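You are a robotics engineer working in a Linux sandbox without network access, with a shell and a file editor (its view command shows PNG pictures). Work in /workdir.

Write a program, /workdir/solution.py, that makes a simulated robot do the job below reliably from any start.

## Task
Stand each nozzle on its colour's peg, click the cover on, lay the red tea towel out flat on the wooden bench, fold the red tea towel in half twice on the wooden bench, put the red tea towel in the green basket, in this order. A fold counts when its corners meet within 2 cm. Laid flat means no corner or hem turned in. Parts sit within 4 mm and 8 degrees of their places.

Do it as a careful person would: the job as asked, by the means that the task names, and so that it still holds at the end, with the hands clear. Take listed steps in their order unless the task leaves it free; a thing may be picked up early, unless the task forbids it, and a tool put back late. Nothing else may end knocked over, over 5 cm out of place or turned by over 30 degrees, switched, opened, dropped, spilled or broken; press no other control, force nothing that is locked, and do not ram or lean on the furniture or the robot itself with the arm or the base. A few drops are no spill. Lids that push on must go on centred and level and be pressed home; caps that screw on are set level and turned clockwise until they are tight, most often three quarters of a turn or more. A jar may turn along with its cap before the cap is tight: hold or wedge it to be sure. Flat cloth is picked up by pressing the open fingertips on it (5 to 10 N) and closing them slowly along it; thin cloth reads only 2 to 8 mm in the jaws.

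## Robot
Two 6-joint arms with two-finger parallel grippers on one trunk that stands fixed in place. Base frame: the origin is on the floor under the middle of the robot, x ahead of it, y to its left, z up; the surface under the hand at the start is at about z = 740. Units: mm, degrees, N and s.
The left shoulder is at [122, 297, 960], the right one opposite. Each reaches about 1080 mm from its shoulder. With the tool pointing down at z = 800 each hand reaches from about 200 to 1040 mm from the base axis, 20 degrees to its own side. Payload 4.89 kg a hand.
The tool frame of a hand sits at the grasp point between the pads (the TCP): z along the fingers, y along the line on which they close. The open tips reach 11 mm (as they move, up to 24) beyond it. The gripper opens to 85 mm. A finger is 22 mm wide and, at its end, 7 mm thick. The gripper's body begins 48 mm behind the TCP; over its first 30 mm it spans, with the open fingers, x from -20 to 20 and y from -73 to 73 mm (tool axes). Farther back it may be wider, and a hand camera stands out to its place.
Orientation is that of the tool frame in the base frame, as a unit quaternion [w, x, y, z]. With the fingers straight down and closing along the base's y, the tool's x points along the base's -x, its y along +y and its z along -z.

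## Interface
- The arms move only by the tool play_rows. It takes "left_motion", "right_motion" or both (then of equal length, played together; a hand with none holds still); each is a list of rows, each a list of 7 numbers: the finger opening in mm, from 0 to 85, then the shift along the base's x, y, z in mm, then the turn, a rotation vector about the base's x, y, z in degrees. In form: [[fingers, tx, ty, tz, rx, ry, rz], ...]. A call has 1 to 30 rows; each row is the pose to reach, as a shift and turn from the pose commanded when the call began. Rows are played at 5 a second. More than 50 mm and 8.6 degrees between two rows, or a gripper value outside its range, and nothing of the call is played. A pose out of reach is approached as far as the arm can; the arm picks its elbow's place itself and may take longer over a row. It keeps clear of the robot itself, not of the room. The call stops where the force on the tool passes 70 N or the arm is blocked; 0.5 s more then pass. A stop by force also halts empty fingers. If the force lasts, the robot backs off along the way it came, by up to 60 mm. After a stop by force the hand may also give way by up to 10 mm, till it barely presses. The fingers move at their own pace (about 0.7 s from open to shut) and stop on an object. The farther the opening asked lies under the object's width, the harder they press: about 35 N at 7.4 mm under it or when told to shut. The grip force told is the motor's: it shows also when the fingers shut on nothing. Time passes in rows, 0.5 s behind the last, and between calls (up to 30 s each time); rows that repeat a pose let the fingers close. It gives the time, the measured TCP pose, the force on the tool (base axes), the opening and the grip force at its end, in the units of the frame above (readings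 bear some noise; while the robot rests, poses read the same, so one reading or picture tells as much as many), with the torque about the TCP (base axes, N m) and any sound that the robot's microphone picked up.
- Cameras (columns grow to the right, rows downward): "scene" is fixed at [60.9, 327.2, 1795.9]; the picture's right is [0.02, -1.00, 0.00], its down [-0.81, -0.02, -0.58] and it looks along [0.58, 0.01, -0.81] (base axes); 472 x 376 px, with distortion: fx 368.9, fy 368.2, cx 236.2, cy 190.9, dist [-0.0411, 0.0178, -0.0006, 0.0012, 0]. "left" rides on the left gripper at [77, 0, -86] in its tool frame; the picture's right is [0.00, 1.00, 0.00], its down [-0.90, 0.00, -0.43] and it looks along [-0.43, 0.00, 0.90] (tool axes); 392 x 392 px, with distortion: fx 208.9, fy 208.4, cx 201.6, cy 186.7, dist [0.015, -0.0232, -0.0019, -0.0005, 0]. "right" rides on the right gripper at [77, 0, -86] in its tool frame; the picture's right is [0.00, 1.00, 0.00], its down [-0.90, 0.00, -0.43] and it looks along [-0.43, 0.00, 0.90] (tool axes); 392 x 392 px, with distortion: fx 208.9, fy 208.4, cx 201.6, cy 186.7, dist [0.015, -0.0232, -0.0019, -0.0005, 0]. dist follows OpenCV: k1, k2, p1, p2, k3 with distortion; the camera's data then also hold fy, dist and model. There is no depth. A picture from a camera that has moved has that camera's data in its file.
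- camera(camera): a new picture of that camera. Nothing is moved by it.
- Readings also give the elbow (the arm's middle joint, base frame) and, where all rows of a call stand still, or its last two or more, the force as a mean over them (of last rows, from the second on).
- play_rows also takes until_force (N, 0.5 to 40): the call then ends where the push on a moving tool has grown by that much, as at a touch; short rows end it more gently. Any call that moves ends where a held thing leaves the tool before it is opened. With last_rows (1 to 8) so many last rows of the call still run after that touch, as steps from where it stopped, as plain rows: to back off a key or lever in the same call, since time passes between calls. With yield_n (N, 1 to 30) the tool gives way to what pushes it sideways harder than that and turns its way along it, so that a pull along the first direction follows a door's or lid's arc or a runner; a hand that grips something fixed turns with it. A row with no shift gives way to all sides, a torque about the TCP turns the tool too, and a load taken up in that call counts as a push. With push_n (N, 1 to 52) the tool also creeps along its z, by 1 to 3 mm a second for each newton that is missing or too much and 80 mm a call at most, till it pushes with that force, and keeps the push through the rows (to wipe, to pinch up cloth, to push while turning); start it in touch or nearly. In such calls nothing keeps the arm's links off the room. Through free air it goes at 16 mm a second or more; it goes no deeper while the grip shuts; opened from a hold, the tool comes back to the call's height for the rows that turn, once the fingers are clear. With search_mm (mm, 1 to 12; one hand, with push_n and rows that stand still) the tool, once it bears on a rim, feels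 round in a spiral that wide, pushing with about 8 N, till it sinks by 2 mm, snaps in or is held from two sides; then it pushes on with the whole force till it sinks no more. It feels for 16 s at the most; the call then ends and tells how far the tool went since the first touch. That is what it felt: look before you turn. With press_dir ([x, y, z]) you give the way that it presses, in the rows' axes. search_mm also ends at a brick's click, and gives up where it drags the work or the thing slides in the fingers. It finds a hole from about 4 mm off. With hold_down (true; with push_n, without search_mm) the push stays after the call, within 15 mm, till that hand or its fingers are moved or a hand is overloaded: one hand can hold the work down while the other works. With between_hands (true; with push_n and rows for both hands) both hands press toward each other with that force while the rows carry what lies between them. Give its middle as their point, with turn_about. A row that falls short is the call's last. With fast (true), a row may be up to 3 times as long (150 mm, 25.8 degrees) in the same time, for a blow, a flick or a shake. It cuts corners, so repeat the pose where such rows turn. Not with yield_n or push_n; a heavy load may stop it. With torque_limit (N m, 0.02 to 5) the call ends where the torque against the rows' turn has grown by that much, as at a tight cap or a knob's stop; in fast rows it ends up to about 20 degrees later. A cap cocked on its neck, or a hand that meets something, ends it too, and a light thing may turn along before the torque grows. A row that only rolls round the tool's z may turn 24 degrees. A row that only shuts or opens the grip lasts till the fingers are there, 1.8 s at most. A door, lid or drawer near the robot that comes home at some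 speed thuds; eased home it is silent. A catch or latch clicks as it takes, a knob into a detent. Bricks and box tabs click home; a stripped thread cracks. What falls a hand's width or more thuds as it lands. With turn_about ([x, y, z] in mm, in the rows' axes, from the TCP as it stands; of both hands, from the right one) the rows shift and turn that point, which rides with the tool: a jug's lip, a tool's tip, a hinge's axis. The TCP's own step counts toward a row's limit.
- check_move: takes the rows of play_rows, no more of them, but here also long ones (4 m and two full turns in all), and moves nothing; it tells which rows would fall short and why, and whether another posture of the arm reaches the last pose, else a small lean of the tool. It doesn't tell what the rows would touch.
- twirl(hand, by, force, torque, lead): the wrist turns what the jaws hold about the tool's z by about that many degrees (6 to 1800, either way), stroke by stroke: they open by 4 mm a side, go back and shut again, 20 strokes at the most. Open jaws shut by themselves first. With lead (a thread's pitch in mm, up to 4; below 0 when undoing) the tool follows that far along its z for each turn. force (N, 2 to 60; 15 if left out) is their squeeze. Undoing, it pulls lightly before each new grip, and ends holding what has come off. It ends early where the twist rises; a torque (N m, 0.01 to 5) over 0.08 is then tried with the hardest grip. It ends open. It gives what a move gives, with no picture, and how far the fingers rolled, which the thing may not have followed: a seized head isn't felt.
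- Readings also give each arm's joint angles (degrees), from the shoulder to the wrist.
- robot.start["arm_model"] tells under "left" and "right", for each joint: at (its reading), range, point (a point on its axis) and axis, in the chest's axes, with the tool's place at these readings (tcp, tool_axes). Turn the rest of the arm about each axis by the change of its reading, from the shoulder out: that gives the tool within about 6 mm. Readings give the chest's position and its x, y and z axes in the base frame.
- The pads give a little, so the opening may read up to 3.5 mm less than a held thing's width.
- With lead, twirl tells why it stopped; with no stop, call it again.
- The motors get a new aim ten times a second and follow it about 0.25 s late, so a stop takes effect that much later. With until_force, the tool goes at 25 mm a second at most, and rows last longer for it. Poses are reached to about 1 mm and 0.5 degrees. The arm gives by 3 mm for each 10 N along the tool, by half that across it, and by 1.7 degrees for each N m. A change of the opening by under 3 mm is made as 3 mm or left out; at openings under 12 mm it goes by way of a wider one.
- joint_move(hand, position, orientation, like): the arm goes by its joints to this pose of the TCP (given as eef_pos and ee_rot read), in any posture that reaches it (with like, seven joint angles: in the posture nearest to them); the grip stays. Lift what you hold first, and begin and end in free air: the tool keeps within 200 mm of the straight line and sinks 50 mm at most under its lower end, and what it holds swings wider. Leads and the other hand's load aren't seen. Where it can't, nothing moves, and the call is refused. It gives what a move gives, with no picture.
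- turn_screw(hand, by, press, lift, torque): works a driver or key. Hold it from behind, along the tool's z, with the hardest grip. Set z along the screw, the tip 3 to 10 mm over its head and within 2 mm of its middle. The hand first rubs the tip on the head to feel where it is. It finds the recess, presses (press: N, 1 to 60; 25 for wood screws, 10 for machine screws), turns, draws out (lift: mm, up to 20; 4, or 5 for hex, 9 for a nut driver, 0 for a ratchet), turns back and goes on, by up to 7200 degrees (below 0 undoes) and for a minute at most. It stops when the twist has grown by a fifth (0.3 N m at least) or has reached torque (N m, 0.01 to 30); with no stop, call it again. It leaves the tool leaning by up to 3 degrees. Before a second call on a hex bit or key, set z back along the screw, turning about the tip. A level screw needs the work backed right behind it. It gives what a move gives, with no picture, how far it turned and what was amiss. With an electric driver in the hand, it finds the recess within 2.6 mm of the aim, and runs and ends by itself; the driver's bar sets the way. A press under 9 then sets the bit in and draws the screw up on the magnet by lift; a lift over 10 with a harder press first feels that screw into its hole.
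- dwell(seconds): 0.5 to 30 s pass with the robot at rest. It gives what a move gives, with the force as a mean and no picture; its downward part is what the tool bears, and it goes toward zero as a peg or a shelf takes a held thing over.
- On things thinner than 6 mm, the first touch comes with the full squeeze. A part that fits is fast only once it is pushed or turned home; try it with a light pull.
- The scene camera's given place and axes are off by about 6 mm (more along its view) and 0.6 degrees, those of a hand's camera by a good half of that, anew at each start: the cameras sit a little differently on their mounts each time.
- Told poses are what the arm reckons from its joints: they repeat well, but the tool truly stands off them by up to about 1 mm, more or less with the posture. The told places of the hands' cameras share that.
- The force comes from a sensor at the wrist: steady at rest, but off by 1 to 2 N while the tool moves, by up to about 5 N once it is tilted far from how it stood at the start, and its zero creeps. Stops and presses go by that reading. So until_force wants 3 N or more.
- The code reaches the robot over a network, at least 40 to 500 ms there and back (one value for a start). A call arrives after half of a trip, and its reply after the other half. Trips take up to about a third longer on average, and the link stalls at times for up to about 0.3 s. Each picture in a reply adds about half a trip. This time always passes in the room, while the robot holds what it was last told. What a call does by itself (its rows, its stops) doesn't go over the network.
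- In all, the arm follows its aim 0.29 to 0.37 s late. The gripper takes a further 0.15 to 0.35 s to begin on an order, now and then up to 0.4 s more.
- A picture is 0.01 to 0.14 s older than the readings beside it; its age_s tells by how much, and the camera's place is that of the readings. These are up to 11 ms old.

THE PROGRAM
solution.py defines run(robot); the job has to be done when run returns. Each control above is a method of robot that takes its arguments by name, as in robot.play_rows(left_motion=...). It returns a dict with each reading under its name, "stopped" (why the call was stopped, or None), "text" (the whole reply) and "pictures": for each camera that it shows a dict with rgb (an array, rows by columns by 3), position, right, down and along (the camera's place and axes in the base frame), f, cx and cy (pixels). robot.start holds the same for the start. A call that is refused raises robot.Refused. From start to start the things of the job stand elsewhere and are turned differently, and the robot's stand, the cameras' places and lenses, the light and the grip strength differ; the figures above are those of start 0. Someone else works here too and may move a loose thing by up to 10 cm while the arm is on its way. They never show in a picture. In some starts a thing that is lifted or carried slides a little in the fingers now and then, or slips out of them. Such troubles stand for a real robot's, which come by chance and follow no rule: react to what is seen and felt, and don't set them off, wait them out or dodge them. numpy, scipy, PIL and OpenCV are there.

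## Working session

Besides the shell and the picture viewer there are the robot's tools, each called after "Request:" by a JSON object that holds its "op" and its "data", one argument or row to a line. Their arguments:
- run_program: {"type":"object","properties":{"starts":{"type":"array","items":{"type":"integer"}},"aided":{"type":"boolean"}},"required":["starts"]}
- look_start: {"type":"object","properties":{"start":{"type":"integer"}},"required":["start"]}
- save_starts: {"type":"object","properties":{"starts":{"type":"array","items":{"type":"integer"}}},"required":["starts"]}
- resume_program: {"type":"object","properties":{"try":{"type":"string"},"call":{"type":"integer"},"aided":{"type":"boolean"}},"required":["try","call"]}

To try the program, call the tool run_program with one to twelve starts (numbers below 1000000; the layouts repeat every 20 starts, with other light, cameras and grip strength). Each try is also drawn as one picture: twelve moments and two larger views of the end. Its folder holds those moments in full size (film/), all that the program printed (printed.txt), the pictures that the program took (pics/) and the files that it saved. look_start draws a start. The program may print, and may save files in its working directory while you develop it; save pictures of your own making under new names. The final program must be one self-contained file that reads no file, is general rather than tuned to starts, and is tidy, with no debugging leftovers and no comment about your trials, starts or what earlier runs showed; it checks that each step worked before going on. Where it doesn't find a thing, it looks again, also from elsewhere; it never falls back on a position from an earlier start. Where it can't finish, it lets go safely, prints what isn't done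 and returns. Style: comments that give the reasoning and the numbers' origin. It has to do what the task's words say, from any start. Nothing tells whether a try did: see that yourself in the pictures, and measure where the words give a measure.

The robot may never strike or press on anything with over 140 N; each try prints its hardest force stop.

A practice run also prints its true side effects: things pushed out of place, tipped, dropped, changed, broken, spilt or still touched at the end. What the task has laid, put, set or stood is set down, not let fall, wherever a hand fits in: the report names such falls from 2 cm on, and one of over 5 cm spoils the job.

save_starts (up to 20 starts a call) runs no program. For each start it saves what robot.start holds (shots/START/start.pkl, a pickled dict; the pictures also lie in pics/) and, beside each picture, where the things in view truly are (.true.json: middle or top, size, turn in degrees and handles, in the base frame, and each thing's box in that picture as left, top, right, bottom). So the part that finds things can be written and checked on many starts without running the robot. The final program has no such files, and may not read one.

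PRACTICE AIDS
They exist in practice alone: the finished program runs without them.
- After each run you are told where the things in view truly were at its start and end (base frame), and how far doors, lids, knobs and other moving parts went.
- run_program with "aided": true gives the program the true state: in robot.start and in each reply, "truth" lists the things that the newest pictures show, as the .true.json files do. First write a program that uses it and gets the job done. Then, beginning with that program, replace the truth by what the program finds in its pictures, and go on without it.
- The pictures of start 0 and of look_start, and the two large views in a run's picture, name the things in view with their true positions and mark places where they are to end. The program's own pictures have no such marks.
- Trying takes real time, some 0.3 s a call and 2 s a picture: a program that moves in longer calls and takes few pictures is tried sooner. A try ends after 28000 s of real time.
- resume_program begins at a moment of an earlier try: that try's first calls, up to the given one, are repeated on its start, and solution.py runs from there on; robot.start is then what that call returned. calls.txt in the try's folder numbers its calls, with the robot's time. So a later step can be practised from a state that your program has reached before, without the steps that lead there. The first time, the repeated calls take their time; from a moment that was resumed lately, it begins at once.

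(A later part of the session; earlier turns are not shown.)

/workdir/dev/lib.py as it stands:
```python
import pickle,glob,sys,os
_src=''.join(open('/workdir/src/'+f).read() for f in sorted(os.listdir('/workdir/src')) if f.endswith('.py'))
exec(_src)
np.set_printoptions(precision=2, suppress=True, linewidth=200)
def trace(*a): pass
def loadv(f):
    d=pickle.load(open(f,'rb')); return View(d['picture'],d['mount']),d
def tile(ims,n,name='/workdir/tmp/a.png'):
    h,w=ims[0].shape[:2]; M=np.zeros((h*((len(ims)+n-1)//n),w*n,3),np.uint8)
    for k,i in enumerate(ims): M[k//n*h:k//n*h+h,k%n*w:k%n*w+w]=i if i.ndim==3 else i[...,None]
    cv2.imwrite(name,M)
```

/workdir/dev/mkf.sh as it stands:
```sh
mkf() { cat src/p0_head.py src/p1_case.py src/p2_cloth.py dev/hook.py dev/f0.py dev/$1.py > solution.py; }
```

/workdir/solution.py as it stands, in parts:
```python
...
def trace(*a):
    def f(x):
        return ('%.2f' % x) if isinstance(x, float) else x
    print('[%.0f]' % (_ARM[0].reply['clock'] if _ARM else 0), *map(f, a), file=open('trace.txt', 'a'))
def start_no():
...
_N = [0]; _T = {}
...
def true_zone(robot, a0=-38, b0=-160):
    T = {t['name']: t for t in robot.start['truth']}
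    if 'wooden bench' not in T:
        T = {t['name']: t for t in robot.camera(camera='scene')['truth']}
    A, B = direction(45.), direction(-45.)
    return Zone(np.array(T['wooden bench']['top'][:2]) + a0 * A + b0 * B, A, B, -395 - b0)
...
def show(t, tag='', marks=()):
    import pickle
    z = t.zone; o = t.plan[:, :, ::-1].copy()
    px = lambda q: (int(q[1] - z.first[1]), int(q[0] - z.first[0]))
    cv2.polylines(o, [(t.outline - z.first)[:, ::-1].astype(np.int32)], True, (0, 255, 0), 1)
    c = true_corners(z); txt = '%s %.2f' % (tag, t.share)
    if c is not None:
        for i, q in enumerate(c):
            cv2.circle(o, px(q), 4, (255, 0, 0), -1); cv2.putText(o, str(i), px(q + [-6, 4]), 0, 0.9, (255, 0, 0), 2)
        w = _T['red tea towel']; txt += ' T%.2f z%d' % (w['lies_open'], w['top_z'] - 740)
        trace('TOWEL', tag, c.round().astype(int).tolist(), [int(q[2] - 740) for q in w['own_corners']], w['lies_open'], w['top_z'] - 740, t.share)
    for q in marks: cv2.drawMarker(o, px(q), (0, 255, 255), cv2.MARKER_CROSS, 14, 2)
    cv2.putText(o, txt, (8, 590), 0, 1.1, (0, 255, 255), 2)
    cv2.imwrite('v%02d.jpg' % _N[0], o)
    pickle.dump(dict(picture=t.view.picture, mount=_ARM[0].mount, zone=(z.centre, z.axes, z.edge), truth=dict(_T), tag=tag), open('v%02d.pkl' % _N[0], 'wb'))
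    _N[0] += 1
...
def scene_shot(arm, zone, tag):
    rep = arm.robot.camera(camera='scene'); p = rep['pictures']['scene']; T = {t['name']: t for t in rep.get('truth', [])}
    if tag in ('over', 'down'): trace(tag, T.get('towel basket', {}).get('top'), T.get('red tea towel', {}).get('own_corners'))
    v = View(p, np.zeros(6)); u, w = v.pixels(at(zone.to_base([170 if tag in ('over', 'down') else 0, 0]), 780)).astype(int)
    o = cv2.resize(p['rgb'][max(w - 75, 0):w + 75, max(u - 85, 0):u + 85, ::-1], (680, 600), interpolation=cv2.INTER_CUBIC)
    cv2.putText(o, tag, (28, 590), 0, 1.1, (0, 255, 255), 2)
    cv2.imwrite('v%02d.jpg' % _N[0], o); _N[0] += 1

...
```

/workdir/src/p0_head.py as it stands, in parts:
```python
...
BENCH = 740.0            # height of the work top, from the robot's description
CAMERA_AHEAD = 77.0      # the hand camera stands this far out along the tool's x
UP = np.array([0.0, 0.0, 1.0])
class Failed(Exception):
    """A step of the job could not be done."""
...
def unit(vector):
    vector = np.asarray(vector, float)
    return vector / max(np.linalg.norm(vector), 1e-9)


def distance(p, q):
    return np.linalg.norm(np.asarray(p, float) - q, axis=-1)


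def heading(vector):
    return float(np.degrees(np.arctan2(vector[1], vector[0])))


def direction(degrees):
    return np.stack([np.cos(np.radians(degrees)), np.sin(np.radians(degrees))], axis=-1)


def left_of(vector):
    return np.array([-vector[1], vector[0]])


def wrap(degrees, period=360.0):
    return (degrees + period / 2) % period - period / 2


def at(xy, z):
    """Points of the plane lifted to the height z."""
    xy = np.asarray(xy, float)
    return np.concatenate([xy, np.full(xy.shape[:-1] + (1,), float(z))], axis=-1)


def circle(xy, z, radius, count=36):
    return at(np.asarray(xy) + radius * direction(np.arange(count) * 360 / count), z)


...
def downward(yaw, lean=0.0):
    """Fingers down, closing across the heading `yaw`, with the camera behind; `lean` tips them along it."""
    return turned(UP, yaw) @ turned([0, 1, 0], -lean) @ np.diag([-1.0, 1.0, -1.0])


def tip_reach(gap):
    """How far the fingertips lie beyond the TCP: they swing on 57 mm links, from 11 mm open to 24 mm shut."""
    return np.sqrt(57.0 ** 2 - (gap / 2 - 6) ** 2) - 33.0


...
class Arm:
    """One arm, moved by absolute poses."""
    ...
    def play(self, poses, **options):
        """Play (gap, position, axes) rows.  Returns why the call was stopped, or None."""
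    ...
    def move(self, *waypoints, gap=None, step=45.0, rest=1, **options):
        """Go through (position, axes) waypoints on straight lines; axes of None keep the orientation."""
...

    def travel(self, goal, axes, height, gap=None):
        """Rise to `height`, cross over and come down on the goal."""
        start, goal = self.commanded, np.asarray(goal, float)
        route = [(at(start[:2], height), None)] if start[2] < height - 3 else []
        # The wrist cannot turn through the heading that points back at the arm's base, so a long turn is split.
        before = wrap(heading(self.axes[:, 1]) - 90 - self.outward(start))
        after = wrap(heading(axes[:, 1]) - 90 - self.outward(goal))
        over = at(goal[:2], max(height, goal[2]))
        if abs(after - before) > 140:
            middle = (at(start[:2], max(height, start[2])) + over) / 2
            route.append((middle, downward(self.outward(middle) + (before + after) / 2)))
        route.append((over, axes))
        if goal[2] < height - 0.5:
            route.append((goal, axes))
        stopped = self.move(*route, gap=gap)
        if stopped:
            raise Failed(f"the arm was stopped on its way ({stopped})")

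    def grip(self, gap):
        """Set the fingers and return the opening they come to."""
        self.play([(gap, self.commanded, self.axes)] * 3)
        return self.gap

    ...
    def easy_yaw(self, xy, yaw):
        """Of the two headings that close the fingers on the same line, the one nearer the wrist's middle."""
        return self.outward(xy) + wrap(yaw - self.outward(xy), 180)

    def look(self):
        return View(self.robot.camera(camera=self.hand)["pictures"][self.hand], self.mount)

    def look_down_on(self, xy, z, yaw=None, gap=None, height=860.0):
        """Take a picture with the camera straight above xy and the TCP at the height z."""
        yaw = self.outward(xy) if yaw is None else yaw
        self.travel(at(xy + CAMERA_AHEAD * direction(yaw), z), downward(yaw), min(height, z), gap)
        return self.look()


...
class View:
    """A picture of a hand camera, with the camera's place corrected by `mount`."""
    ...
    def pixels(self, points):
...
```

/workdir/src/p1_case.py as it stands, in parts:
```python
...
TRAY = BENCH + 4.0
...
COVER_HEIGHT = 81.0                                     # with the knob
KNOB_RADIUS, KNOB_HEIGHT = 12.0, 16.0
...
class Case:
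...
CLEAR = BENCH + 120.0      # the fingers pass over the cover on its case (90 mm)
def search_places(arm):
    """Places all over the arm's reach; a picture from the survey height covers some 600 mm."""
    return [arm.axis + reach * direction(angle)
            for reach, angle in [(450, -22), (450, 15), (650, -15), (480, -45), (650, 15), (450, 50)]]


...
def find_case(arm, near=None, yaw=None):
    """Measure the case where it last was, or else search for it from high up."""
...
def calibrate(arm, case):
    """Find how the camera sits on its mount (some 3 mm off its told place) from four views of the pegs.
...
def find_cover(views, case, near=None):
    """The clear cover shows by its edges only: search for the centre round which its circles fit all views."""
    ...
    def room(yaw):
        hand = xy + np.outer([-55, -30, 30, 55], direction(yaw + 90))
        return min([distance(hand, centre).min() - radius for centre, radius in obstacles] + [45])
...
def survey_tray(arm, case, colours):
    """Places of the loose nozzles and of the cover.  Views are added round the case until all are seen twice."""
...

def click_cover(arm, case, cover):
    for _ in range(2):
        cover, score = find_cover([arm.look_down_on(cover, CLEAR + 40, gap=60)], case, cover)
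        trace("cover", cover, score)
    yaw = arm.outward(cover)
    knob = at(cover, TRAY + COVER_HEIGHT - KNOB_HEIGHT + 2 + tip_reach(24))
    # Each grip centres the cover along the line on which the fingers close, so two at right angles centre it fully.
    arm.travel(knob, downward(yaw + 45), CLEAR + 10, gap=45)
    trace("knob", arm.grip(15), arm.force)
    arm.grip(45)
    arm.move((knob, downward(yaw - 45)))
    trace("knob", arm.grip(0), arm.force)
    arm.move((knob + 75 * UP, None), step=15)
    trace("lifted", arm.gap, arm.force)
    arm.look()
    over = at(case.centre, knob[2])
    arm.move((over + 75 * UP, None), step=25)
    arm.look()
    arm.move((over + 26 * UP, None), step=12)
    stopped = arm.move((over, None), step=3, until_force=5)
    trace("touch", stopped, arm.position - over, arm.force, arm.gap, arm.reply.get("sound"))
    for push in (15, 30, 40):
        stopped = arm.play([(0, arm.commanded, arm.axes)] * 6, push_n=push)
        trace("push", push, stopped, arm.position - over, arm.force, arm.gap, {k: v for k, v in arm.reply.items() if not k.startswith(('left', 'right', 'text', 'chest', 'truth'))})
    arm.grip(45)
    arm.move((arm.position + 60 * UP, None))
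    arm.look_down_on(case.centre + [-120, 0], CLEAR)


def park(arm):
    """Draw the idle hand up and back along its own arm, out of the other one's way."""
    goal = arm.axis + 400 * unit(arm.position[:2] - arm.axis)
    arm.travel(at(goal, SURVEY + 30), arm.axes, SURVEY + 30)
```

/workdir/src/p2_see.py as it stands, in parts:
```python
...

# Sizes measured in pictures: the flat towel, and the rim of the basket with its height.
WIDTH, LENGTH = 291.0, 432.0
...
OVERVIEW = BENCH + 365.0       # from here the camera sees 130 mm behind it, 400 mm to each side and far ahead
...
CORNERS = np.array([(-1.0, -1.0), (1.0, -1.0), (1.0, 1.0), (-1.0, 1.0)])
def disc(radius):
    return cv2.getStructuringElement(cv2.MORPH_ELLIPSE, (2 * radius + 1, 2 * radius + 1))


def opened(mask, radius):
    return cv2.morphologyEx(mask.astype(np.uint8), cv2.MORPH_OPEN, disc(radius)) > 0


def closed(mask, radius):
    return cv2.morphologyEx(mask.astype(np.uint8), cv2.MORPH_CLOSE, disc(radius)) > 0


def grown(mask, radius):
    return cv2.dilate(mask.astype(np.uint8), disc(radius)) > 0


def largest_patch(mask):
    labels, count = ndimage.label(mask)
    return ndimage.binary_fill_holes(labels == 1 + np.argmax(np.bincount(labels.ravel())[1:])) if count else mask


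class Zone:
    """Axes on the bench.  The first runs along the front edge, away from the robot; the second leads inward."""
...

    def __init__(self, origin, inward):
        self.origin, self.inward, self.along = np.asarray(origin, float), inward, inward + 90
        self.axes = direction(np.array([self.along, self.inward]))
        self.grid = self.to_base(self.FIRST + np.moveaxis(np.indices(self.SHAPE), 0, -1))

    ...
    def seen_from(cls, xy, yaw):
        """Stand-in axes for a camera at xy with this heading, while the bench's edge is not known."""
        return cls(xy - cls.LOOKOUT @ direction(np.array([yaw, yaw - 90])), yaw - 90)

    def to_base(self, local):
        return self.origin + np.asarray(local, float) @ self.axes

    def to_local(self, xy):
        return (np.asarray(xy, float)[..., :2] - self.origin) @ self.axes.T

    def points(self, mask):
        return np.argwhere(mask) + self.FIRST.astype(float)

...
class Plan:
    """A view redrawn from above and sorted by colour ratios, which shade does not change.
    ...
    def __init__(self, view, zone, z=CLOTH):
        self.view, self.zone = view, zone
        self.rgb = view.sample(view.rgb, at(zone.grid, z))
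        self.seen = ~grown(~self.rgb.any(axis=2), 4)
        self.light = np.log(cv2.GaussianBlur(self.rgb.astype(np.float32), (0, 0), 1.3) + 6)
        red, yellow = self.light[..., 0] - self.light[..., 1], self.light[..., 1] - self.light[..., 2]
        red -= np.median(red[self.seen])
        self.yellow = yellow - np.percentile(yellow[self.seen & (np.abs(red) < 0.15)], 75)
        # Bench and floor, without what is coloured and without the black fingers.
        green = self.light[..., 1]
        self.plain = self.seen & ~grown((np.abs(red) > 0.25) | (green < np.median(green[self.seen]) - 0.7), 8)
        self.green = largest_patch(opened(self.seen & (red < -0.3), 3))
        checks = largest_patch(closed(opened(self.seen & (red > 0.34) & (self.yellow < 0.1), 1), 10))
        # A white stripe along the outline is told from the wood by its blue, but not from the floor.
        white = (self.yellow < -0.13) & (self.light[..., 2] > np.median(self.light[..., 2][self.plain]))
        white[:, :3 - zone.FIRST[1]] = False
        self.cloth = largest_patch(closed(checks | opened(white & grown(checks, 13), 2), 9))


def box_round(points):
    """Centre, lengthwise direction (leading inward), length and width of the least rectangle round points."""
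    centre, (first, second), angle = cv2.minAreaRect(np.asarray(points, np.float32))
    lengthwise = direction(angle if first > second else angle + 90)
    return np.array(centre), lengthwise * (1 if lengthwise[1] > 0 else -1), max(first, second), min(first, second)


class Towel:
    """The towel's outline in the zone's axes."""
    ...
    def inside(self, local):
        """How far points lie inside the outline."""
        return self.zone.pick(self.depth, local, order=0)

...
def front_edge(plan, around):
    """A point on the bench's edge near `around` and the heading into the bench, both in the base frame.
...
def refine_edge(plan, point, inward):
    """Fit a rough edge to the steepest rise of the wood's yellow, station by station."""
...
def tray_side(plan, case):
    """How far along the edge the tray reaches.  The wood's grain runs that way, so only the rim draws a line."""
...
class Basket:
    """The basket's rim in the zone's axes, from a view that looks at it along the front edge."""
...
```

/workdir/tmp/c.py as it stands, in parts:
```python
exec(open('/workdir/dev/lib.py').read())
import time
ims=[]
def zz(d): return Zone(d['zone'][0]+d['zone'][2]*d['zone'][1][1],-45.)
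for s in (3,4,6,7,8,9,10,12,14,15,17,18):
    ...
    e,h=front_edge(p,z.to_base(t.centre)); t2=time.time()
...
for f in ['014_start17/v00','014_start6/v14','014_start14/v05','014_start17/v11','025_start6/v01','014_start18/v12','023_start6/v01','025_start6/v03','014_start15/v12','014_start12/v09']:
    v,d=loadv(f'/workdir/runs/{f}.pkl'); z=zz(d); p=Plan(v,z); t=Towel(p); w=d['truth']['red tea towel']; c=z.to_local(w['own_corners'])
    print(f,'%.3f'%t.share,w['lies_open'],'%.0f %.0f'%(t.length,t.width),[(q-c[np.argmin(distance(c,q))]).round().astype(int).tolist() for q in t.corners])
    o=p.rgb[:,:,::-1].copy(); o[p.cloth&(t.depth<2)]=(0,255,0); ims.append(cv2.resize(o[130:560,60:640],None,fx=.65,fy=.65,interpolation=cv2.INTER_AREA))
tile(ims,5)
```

View /workdir/tmp/a.png

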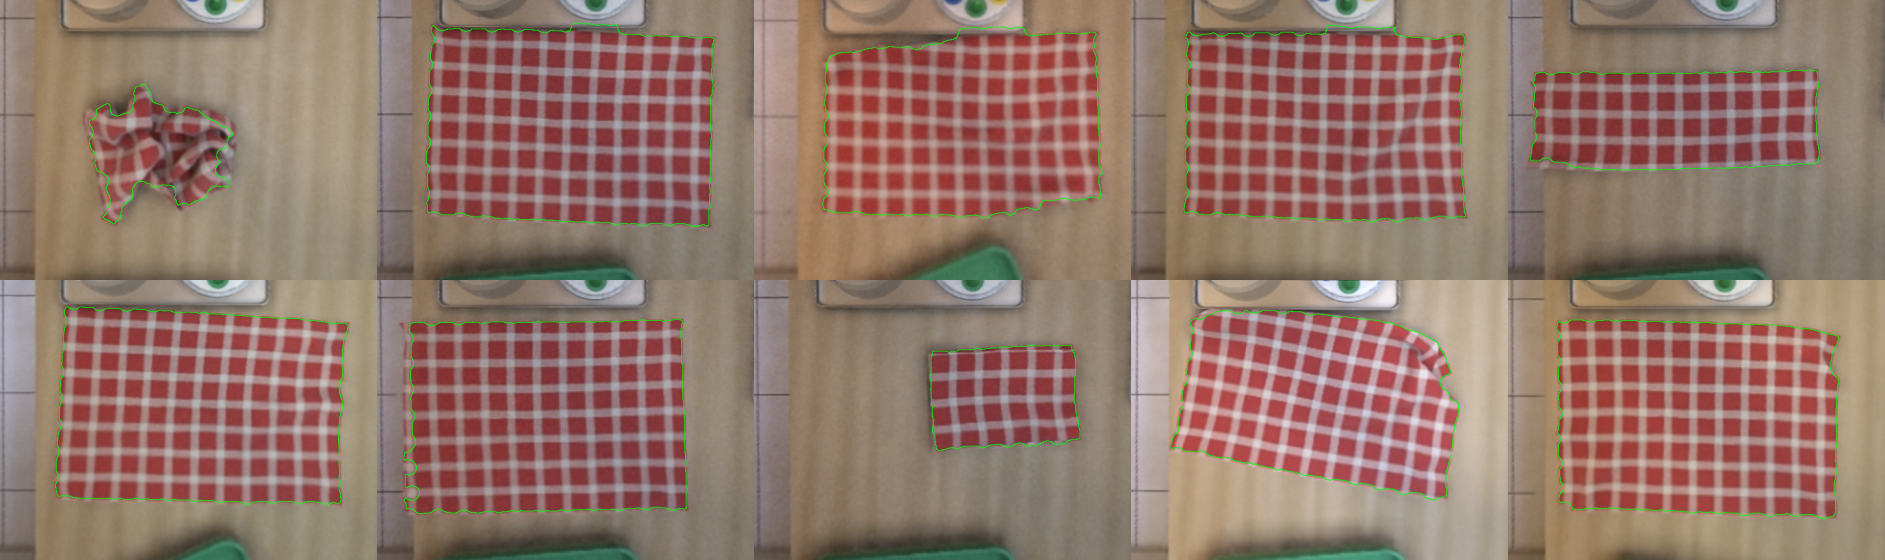

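```bash
cd /workdir && python3 - <<'E'
s=open('src/p2_see.py').read()
a=s.index("        checks = largest_patch(closed(opened(self.seen & (red > 0.34)"); b=s.index('def box_round')
s=s[:a]+'''        checks = largest_patch(closed(opened(self.seen & (red - self.yellow > 0.44) & (red > 0.15), 1), 11))
        # A white stripe along the outline is told from the wood by its blue, but not from the floor or the tray.
        white = (self.yellow < -0.13) & (self.light[..., 2] > np.median(self.light[..., 2][self.plain]))
        white[:, :3 - zone.FIRST[1]] = white[:int(zone.tray + 5 - zone.FIRST[0])] = False
        self.cloth = largest_patch(closed(checks | opened(white & grown(checks, 13), 2), 9))


'''+s[b:]
s=s.replace('''    def __init__(self, origin, inward):
        self.origin, self.inward, self.along = np.asarray(origin, float), inward, inward + 90
''','''    def __init__(self, origin, inward, tray=-300.0):
        self.origin, self.inward, self.along = np.asarray(origin, float), inward, inward + 90
        self.tray = tray                                   # how far along the edge the tray reaches
''')
open('src/p2_see.py','w').write(s)

s=open('src/p0_head.py').read()
s=s.replace('''        stopped = self.move(*route, gap=gap)
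        if stopped:
            raise Failed(f"the arm was stopped on its way ({stopped})")
''','''        self.go(*route, gap=gap)
''')
s=s.replace('''    def travel(self, goal''','''    def go(self, *waypoints, **options):
        """Move through free air.  Returns False if what the hand held has slipped out, which ends the move."""
        stopped = self.move(*waypoints, **options)
        if stopped and "left the tool" not in stopped:
            raise Failed(f"the arm was stopped on its way ({stopped})")
        return not stopped

    def travel(self, goal''')
s=s.replace('''        self.go(*route, gap=gap)
''','''        if not self.go(*route, gap=gap):
            self.go(*route[-2:], gap=gap)
''')
open('src/p0_head.py','w').write(s)

s=open('src/p1_case.py').read()
a=s.index('def click_cover'); b=s.index('def park')
s=s[:a]+'''def locate_cover(arm, case, near):
    """The loose cover from straight above.  If it is not where it was seen, the tray is surveyed again."""
    for _ in range(5):
        cover, score = find_cover([arm.look_down_on(near, CLEAR + 40, gap=60)], case, near)
        trace("cover", cover, score)
        if score > 0.8 and distance(cover, near) < 6:
            return cover
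        near = cover if score > 0.6 else survey_tray(arm, case, [])[1]
    raise Failed("the cover was not found")


def take_knob(arm, xy, foot):
    """Grip the knob of the cover whose rim stands at the height `foot`.  Returns whether it is held."""
    yaw = arm.outward(xy)
    knob = at(xy, foot + COVER_HEIGHT - KNOB_HEIGHT + 2 + tip_reach(2 * KNOB_RADIUS))
    # Each grip centres the cover along the line on which the fingers close, so two at right angles centre it fully.
    arm.travel(knob, downward(yaw + 45), CLEAR + 10, gap=45)
    arm.grip(15)
    arm.grip(45)
    arm.go((knob, downward(yaw - 45)))
    return holds_knob(arm.grip(0))


def holds_knob(gap):
    return abs(gap - 2 * KNOB_RADIUS) < 4


def press_cover(arm, case):
    """Set the held cover on the case and press it home.  Returns whether its catch was heard to snap."""
    # The cover's rim rides 9.5 mm over the tray on the case's catch, which takes about 30 N.
    seat = at(case.centre, TRAY + 9.5 + COVER_HEIGHT - KNOB_HEIGHT + 2 + tip_reach(2 * KNOB_RADIUS))
    arm.go((seat + 14 * UP, None), step=12)
    arm.move((seat - 8 * UP, None), step=3, until_force=5)
    trace("cover touch", arm.position - seat, arm.gap)
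    if arm.position[2] > seat[2] + 3.5:
        return False
    for push in (20, 36, 45):
        arm.play([(0, arm.commanded, arm.axes)] * 7, push_n=push)
        trace("push", push, arm.position - seat, arm.force, arm.reply.get("heard"))
        if "snap" in str(arm.reply.get("heard")):
            return True
    return False


def click_cover(arm, case, near):
    """Carry the cover over the nozzles and click it on."""
    for _ in range(3):
        near = locate_cover(arm, case, near)
        if take_knob(arm, near, TRAY):
            break
        arm.grip(45)
    else:
        raise Failed("the cover could not be picked up")
    lifted = arm.commanded[2] + 75      # the rim clears the nozzles' tips, 60 mm over the tray
    for _ in range(3):
        arm.go((at(arm.commanded[:2], lifted), None), step=15)
        arm.go((at(case.centre, lifted), None), step=25)
        arm.look()
        if holds_knob(arm.gap) and press_cover(arm, case):
            arm.grip(45)
            arm.go((at(arm.commanded[:2], CLEAR + 30), None), rest=0)
            return
    raise Failed("the cover did not click on")


'''+s[b:]
open('src/p1_case.py','w').write(s)
E
cat > src/p3_towel.py <<'E'


# ----------------------------------------------------------------------------------------- handling the towel

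OVERHANG = 22.0       # a hem this far over the bench's edge still stands out level; from 30 mm on it droops
PINCH_GAP = 40.0
ROOM = WIDTH + 45     # the least room between tray and basket in which the towel can be worked


class Bench:
    """The arm at work on the free stretch of bench between the tray and the basket.  Places are in the zone's axes."""

    def __init__(self, arm, case):
        self.arm = arm
        self.zone = self.find_edge(case.centre)
        self.case = self.zone.to_local(case.centre)

    # Looking

    def find_edge(self, case):
        """Find the towel, and from it the bench's edge and the tray's side.  Returns axes with their origin there."""
        arm = self.arm
        for place in sorted(search_places(arm), key=lambda xy: -distance(xy, arm.axis)):
            try:
                towel = Towel(self.plan_from(Zone.seen_from(place, arm.outward(place))))
                centre = towel.zone.to_base(towel.centre)
                place = centre - 110 * direction(arm.outward(centre))
                point, inward = front_edge(self.plan_from(Zone.seen_from(place, arm.outward(place))), centre)
                zone = Zone(point, inward)
                zone = Zone(zone.to_base([zone.to_local(case)[0] + 235, 0]), inward)
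                plan = self.plan_from(zone)
                zone = Zone(*refine_edge(plan, zone.origin, inward))
                return Zone(zone.origin, zone.inward, tray_side(plan, plan.zone.to_local(case)))
            except Failed:
                continue
        raise Failed("the towel and the bench's edge were not found")

    def plan_from(self, zone):
        view = self.arm.look_down_on(zone.to_base(zone.LOOKOUT), OVERVIEW, zone.along, gap=85, height=OVERVIEW)
        return Plan(view, zone)

    def towel(self):
        view = self.arm.look_down_on(self.zone.to_base(Zone.LOOKOUT), OVERVIEW, self.zone.along, 85, CLEAR + 60)
        return Towel(Plan(view, self.zone))

    def basket(self):
        """The basket lies beyond the arm's reach with the fingers down, so the camera is tipped toward it."""
        for stand in ([50, 210], [90, 130], [20, 290]):
            self.arm.travel(at(self.zone.to_base(stand), OVERVIEW), downward(self.zone.along, 22), CLEAR + 60, gap=85)
            try:
                return Basket(self.arm.look(), self.zone)
            except Failed:
                continue
        raise Failed("the basket was not found")

    def make_room(self):
        """Push the basket aside if need be, and centre the axes on the room.  Returns the push to be undone."""
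        basket = self.basket()
        push = max(ROOM - (basket.near - self.zone.tray), 0)
        trace("room", self.zone.tray, basket.near, push)
        if push > 3:
            basket = self.shift_basket(basket, push)
        middle = self.zone.tray + min(basket.near - self.zone.tray, WIDTH + 70) / 2
        self.zone = Zone(self.zone.to_base([middle, 0]), self.zone.inward, self.zone.tray - middle)
        self.case -= [middle, 0]
        return push if push > 3 else 0

    def shift_basket(self, basket, by):
        """Slide the basket along the edge with the fingertips pressed on its floor."""
        spot = basket.centre - 55 * basket.crosswise - 30 * basket.lengthwise
        self.slide(spot, spot + [by, 0], basket.crosswise, force=10, height=14)
        return self.basket()

    # Working from above

    def upright(self, spots, facing, either=True):
        """Heading and lean for a hand that faces this way of the zone (or the opposite) and reaches all the spots."""
        arm, places = self.arm, self.zone.to_base(spots)
        farthest = places[np.argmax(distance(places, arm.axis))]
        yaw, outward = arm.easy_yaw(farthest, heading(facing @ self.zone.axes)), arm.outward(farthest)
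        # The arm reaches 900 mm with the fingers down, and some 100 mm more with them leaning outward.
        lean = np.interp(distance(farthest, arm.axis), [880, 925, 970, 1010], [0, 12, 24, 35])
        if lean:
            # Both tips touch only if the hand leans along its own heading, which must then be near the arm's.
            off = np.clip(yaw - outward, lean - 60, 60 - lean)
            return outward + off, min(lean / np.cos(np.radians(off)), 38)
        # The camera hangs barely higher than the cover's knob.
        cameras = places - CAMERA_AHEAD * direction(yaw)
        if distance(self.zone.to_local(cameras), self.case).min() < 60:
            yaw = outward + np.clip(wrap(yaw + 180 - outward), -150, 150)
        return yaw, 0.0

    def touching(self, spot, height, axes, gap=0.0):
        """The pose in which the lowest edge of the fingertips (22 mm wide) is this high over the spot."""
        tips = at(self.zone.to_base(spot), BENCH + height + 11 * abs(axes[2, 0]))
        return tips - tip_reach(gap) * axes[:, 2], axes

    def slide(self, spot, goal, facing, turn=0.0, gap=85.0, force=4, height=7):
        """Press the fingertips on a spot and slide it to the goal; the cloth holds to them and slips on the wood.

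        `turn` counts from the zone's first axis toward its second.
        """
        arm, spot, goal = self.arm, np.asarray(spot, float), np.asarray(goal, float)
        yaw, lean = self.upright([spot, goal], facing)
        if abs(turn) > 90:
            yaw = arm.outward(self.zone.to_base(spot)) + wrap(yaw - turn / 2 - arm.outward(self.zone.to_base(spot)), 180) + turn / 2
        arm.travel(*self.touching(spot, height, downward(yaw, lean), gap), CLEAR + 20, gap)
        count = int(np.clip(max(distance(spot, goal) / 10, abs(turn) / 7) + 1, 2, 26))
        shares = [0] * 3 + list(np.linspace(0, 1, count + 1))
        rows = [(gap, *self.touching(spot + (goal - spot) * share, height, downward(yaw - turn * share, lean), gap))
                for share in shares]
        arm.play(rows, push_n=force, press_dir=[0, 0, -1])
        trace("slide", spot, goal, turn, lean, arm.reply["stopped"], arm.force, arm.position - rows[-1][1])
        arm.go((arm.commanded + 45 * UP, None), rest=0)

    def spot_toward(self, towel, way, gap, facing):
        """The spot farthest along `way` at which both fingertips land on the towel, on the bench and off the case."""
        spots = self.zone.points(towel.plan.cloth)[::3]
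        tips = spots[:, None] + np.outer([-1, 1], left_of(facing)) * (gap / 2 + 4)
        good = (towel.inside(tips).min(axis=1) > 6) & (towel.inside(spots) > 11) & (tips[..., 1].min(axis=1) > 12)
        good &= (distance(spots, self.case) > 115) & (distance(self.zone.to_base(spots), self.arm.axis) < 1010)
        if not good.any():
            raise Failed("the towel lies out of reach")
        return spots[good][np.argmax(spots[good] @ way)]

    def pull(self, spot, goal, facing, lift=15):
        """Pinch the cloth up at a spot and draw it low over the bench to the goal.  Returns whether it came along."""
        arm = self.arm
        axes = downward(*self.upright([spot], facing))
        arm.travel(*self.touching(spot, 8, axes, PINCH_GAP), CLEAR + 20, PINCH_GAP)
        gaps = [PINCH_GAP] * 4 + list(np.arange(PINCH_GAP - 7, 4, -7)) + [0] * 3
        arm.play([(gap, arm.commanded, axes) for gap in gaps], push_n=7, press_dir=[0, 0, -1])
        arm.go(self.touching(spot, lift, axes), rest=0)
        held = arm.gap > 0.8
        if held:
            axes = downward(*self.upright([goal], direction(self.zone.along - (heading(axes[:, 1]) - 90))))
            held = arm.go(self.touching(goal, lift, axes), self.touching(goal, 5, axes), step=25, rest=0)
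        trace("pull", spot, goal, held, arm.gap)
        here, axes = arm.commanded, arm.axes
        arm.play([(PINCH_GAP - 8, here + rise * UP, axes) for rise in (0, 0, 0, 0, 15, 40, 80)])
        return held

    def draw_side(self, start, goal):
        """Slide the side that runs anticlockwise from one corner to the next onto a new place, leading the rest."""
        def spot(ends):
            return ends.mean(axis=0) + 45 * left_of(unit(ends[1] - ends[0]))
        turn = wrap(heading(goal[1] - goal[0]) - heading(start[1] - start[0]))
        self.slide(spot(start), spot(goal), left_of(unit(start[1] - start[0])), np.clip(turn, -30, 30))


# ----------------------------------------------------------------------------------------------- laying it flat

FLAT = [0, LENGTH / 2 + 12] + CORNERS * [WIDTH / 2, LENGTH / 2]      # where the corners are to lie


def is_flat(towel):
    """All of the towel shows, on the bench, and its corners make the whole rectangle."""
    whole = towel.centre + CORNERS * [WIDTH / 2, LENGTH / 2] @ np.array([towel.crosswise, towel.lengthwise])
    return towel.share > 0.975 and distance(towel.corners, whole).max() < 13 and towel.corners[:, 1].min() > -3


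def spread(bench, towel, overhangs):
    """Pull each corner outward.  The front ones go over the edge, where what is tucked under falls open."""
    for index, signs in enumerate(CORNERS):
        goal = FLAT[index] - 19 * signs - [0, overhangs[index] + 31 if index < 2 else 32]
        way = unit(signs)
        for facing in (way, np.array([0.0, 1.0]), np.array([1.0, 0.0])):
            if index > 1 and VARIANT == 'slide':
                bench.slide(bench.spot_toward(towel, way, 0, way), goal, np.array([0.5, 0.87]), gap=0, force=5)
                held = True
            else:
                held = bench.pull(bench.spot_toward(towel, way, PINCH_GAP, facing), goal, facing)
            towel = bench.towel()
            if held:
                break
    return towel


def smooth(bench, towel):
    """Draw out the side that lags most behind its place.  Sliding frees the wrinkles that friction holds."""
    sides = [[index, (index + 1) % 4] for index in range(4)]
    lags = [(towel.corners[side] - FLAT[side]).mean(axis=0) @ left_of(unit(FLAT[side[1]] - FLAT[side[0]]))
            for side in sides]
    side = sides[np.argmax(lags)]
    trace("lags", np.array(lags))
    bench.draw_side(towel.corners[side], FLAT[side] - 6 * left_of(unit(FLAT[side[1]] - FLAT[side[0]])))
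    return bench.towel()


def lay_flat(bench):
    towel = bench.towel()
    for overhangs in [(25, 65), (70, 70), (90, 90)]:
        if towel.share < 0.95 or overhangs != (25, 65):
            towel = spread(bench, towel, overhangs)
        for _ in range(7):
            if is_flat(towel):
                return towel
            if towel.share < 0.7:
                break
            towel = smooth(bench, towel)
    raise Failed("the towel could not be laid flat")
E
cat > dev/hook.py <<'E'


np.set_printoptions(precision=1, suppress=True, linewidth=200)
import os, sys, pickle
_ARM = []; _N = [0]; _T = {}; _B = {}
def trace(*a):
    def f(x):
        return ('%.2f' % x) if isinstance(x, float) else x
    print('[%.0f]' % (_ARM[0].reply['clock'] if _ARM else 0), *map(f, a), file=open('trace.txt', 'a'))
def start_no():
    return int(os.getcwd().split('start')[-1])
_init = Arm.__init__
def _init2(self, robot, hand):
    _init(self, robot, hand)
    if hand == 'left': _ARM[:] = [self]
Arm.__init__ = _init2
def _look2(self):
    rep = self.robot.camera(camera=self.hand)
    _T.clear(); _T.update({t['name']: t for t in rep.get('truth') or []}); _B.update(_T)
    return View(rep['pictures'][self.hand], self.mount)
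Arm.look = _look2
def _dump(view, z, o, tag):
    cv2.imwrite('v%02d.jpg' % _N[0], o)
    pickle.dump(dict(picture=view.picture, mount=_ARM[0].mount, zone=(z.origin, z.inward, z.tray), truth=dict(_T), tag=tag), open('v%02d.pkl' % _N[0], 'wb'))
    _N[0] += 1
_tinit = Towel.__init__
def _tinit2(t, plan):
    _tinit(t, plan); z = plan.zone; tag = sys._getframe(2).f_code.co_name[:9]
    o = plan.rgb[:, :, ::-1].copy(); o[plan.cloth & (t.depth < 1.5)] = (0, 255, 0)
    px = lambda q: (int(q[1] - z.FIRST[1]), int(q[0] - z.FIRST[0]))
    txt = '%s %.2f' % (tag, t.share); w = _T.get('red tea towel')
    if w:
        c = z.to_local(w['own_corners'])
        for i, q in enumerate(c):
            cv2.circle(o, px(q), 4, (255, 0, 0), -1); cv2.putText(o, str(i), px(q + [-6, 4]), 0, 0.9, (255, 0, 0), 2)
        txt += ' T%.2f z%d' % (w['lies_open'], w['top_z'] - 740)
        trace('TOWEL', _N[0], tag, c.round().astype(int).tolist(), [int(q[2] - 740) for q in w['own_corners']], w['lies_open'], int(w['top_z'] - 740), 'seen %.3f %.0f %.0f' % (t.share, t.length, t.width), t.corners.round().astype(int).tolist())
    else:
        trace('TOWEL', _N[0], tag, 'seen %.3f %.0f %.0f' % (t.share, t.length, t.width), t.corners.round().astype(int).tolist())
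    o = o[80:620, 20:660].copy(); cv2.putText(o, txt, (28, 525), 0, 1.1, (0, 255, 255), 2)
    _dump(plan.view, z, o, tag)
Towel.__init__ = _tinit2
_binit = Basket.__init__
def _binit2(b, view, z):
    pickle.dump(dict(picture=view.picture, mount=_ARM[0].mount, zone=(z.origin, z.inward, z.tray), truth=dict(_T)), open('b%03d.pkl' % _ARM[0].reply['clock'], 'wb'))
    _binit(b, view, z); w = _T.get('towel basket'); be = _B.get('wooden bench')
    trace('BASKET', b.centre, np.array(b.size), w and b.centre - z.to_local(w['top']), w and wrap(heading(b.lengthwise @ z.axes) - w['yaw'] - 90, 180), 'zone', be and (z.origin - be['top'][:2]) @ direction(np.array([45., -45.])).T, wrap(z.inward), z.tray)
Basket.__init__ = _binit2
def snap(tag, rgb=None):
    "a hand picture into the v series"
    v = _ARM[0].look(); o = cv2.resize(v.rgb[30:361, :, ::-1], (640, 540), interpolation=cv2.INTER_CUBIC)
    cv2.putText(o, tag, (28, 525), 0, 1.1, (0, 255, 255), 2); cv2.imwrite('v%02d.jpg' % _N[0], o)
    pickle.dump(dict(picture=v.picture, mount=_ARM[0].mount, truth=dict(_T), tag=tag), open('v%02d.pkl' % _N[0], 'wb')); _N[0] += 1
    return v
def scene_shot(zone, tag, local=(0, 200)):
    rep = _ARM[0].robot.camera(camera='scene'); p = rep['pictures']['scene']; T = {t['name']: t for t in rep.get('truth') or []}
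    w = T.get('red tea towel')
    if w: trace('SCENE', tag, np.c_[zone.to_local(w['own_corners']), np.array(w['own_corners'])[:, 2] - 740].round().astype(int).tolist())
    v = View(p, np.zeros(6)); u, w = v.pixels(at(zone.to_base(local), 780)).astype(int)
    o = cv2.resize(p['rgb'][max(w - 72, 0):w + 72, max(u - 85, 0):u + 85, ::-1], (640, 540), interpolation=cv2.INTER_CUBIC)
    cv2.putText(o, tag, (28, 525), 0, 1.1, (0, 255, 255), 2)
    cv2.imwrite('v%02d.jpg' % _N[0], o); _N[0] += 1
E
cat > dev/mk.sh <<'E'
cd /workdir; cat src/p*.py dev/hook.py ${1:+dev/$1.py} > solution.py; python3 -m py_compile solution.py
E
cat > dev/t1.py <<'E'
VARIANT = 'slide' if start_no() % 2 else 'pinch'
def run(robot):
    arm = Arm(robot, "left")
    park(Arm(robot, "right"))
    case = find_case(arm); calibrate(arm, case); case = find_case(arm, case.centre)
    bench = Bench(arm, case)
    bench.make_room()
    lay_flat(bench)
E
sh dev/mk.sh t1; sed -i 's/def zz(d): return Zone(d\[.zone.\]\[0\]+d\[.zone.\]\[2\]\*d\[.zone.\]\[1\]\[1\],-45.)/def zz(d): return Zone(d["zone"][0]+d["zone"][2]*d["zone"][1][1],-45.,-148)/' tmp/c.py; python3 tmp/c.py | tail -10
```

```text
014_start17/v00 0.231 0.26 232 198 [[8, -8], [8, 2], [-10, 34], [-57, -11]]
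014_start6/v14 1.003 0.97 439 297 [[-2, -7], [-3, -2], [-5, 1], [-4, -1]]
014_start14/v05 0.877 0.89 429 282 [[-25, 3], [2, 9], [12, 17], [4, 5]]
014_start17/v11 0.951 0.94 432 291 [[3, -8], [-3, -3], [1, -5], [3, -4]]
025_start6/v01 0.508 0.51 446 152 [[-1, -6], [123, -1], [143, 6], [-2, 3]]
014_start18/v12 0.992 0.97 439 295 [[-9, -2], [-10, -4], [-3, 6], [-6, 2]]
023_start6/v01 0.980 0.98 436 294 [[-3, 13], [-4, 0], [-5, 1], [-4, 0]]
025_start6/v03 0.269 0.26 227 156 [[0, -200], [154, -191], [134, 12], [-3, 3]]
014_start15/v12 0.786 0.79 433 258 [[-31, -14], [-5, 2], [0, -1], [-50, -15]]
014_start12/v09 0.982 0.97 437 296 [[0, -1], [3, -14], [-2, 2], [-5, -1]]
```

```bash
cd /workdir && cat > tmp/c5.py <<'E'
exec(open('/workdir/dev/lib.py').read())
def zz(d): return Zone(d["zone"][0]+d["zone"][2]*d["zone"][1][1],-45.,-148)
ims=[]
for f in ['023_start6/v01','025_start6/v01','014_start18/v12','024_start6/v01']:
    v,d=loadv(f'/workdir/runs/{f}.pkl'); z=zz(d); p=Plan(v,z); t=Towel(p); c=z.to_local(d['truth']['red tea towel']['own_corners'])
    o=p.rgb[:,:,::-1].copy(); r=p.light[...,0]-p.light[...,1]; r-=np.median(r[p.seen]); P=cv2.cvtColor(np.clip((r-p.yellow)*280,0,255).astype(np.uint8),cv2.COLOR_GRAY2BGR)
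    P[p.cloth&(t.depth<1.5)]=(0,255,0)
    for q in c: cv2.circle(P,(int(q[1]+120),int(q[0]+330)),1,(0,0,255),-1)
    ims.append(cv2.resize(np.hstack([o[150:510,80:170],P[150:510,80:170]]),None,fx=2,fy=2,interpolation=cv2.INTER_NEAREST))
tile(ims,4)
E
python3 tmp/c5.py
```

```text
(no output)
```

View /workdir/tmp/a.png

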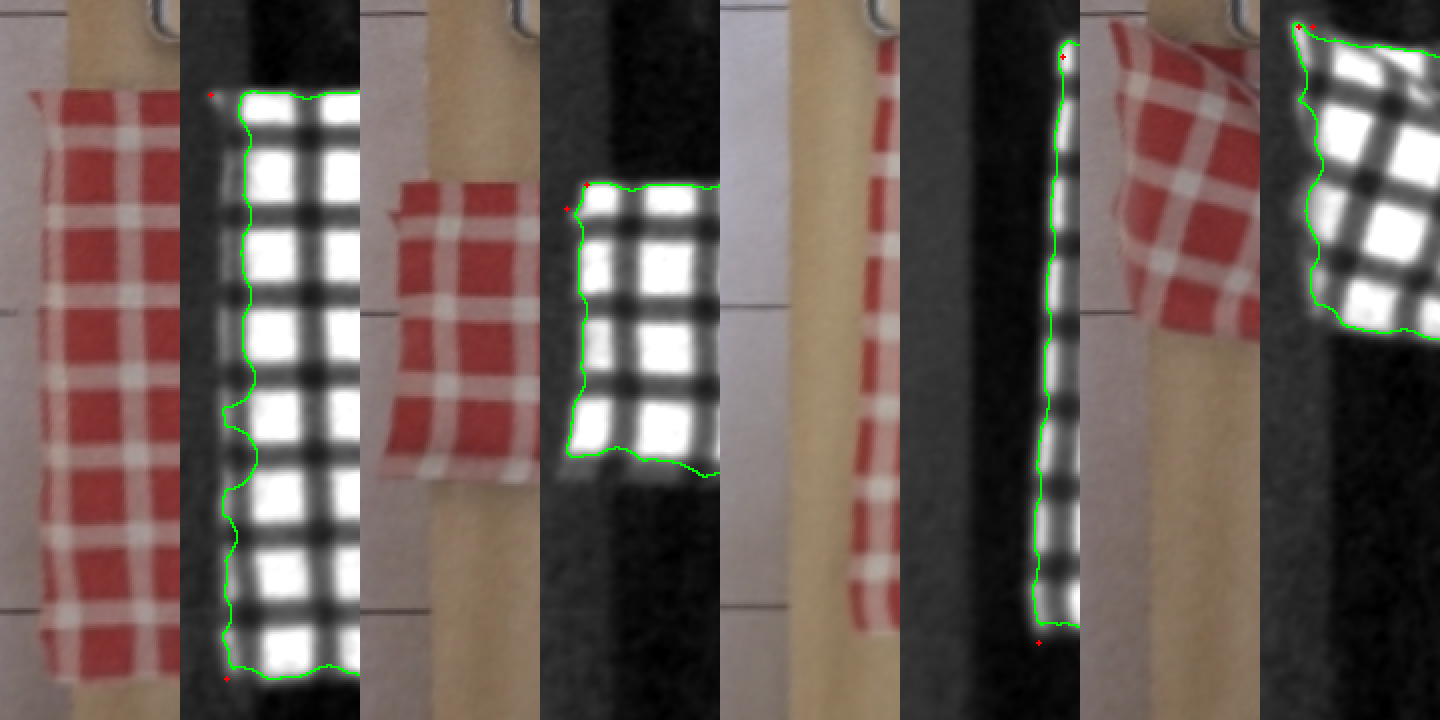

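```bash
cd /workdir && python3 - <<'E'
s=open('src/p2_see.py').read()
a=s.index("        checks = largest_patch(closed(opened(self.seen & (red - self.yellow"); b=s.index('def box_round')
s=s[:a]+'''        # The pink stripes count only next to the checks, and a blurred edge only up to half its height.
        pink = red - self.yellow
        checks = largest_patch(closed(opened(self.seen & (pink > 0.5) & (red > 0.2), 1), 11))
        stripes = (red > 0.07) & (pink > 0.26) & (pink > 0.5 * cv2.dilate(pink, disc(3))) & grown(checks, 18)
        self.cloth = largest_patch(closed(checks | opened(stripes, 1), 9))


'''+s[b:]
open('src/p2_see.py','w').write(s)
E
python3 tmp/c.py | tail -10; sh dev/mk.sh t1
```

```text
014_start17/v00 0.244 0.26 229 206 [[5, -15], [9, 0], [-6, 24], [-65, -19]]
014_start6/v14 1.012 0.97 441 297 [[-3, -8], [0, -4], [-3, 3], [-4, 0]]
014_start14/v05 0.888 0.89 432 282 [[-22, 1], [3, 6], [15, 16], [3, 8]]
014_start17/v11 0.961 0.94 435 292 [[2, -9], [0, -4], [3, -3], [3, -3]]
025_start6/v01 0.500 0.51 450 150 [[-1, -7], [134, -5], [138, 6], [-3, 3]]
014_start18/v12 1.001 0.97 443 299 [[-11, -2], [-6, -5], [-1, 7], [-6, 2]]
023_start6/v01 1.007 0.98 439 297 [[-3, -2], [-1, -3], [-2, 2], [-4, 0]]
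025_start6/v03 0.270 0.26 228 156 [[0, -203], [155, -193], [135, 13], [-3, 5]]
014_start15/v12 0.795 0.79 434 257 [[-37, -14], [-3, 0], [-1, 0], [-39, -9]]
014_start12/v09 0.990 0.97 439 296 [[-1, -1], [5, -15], [-1, 3], [-5, 0]]
```

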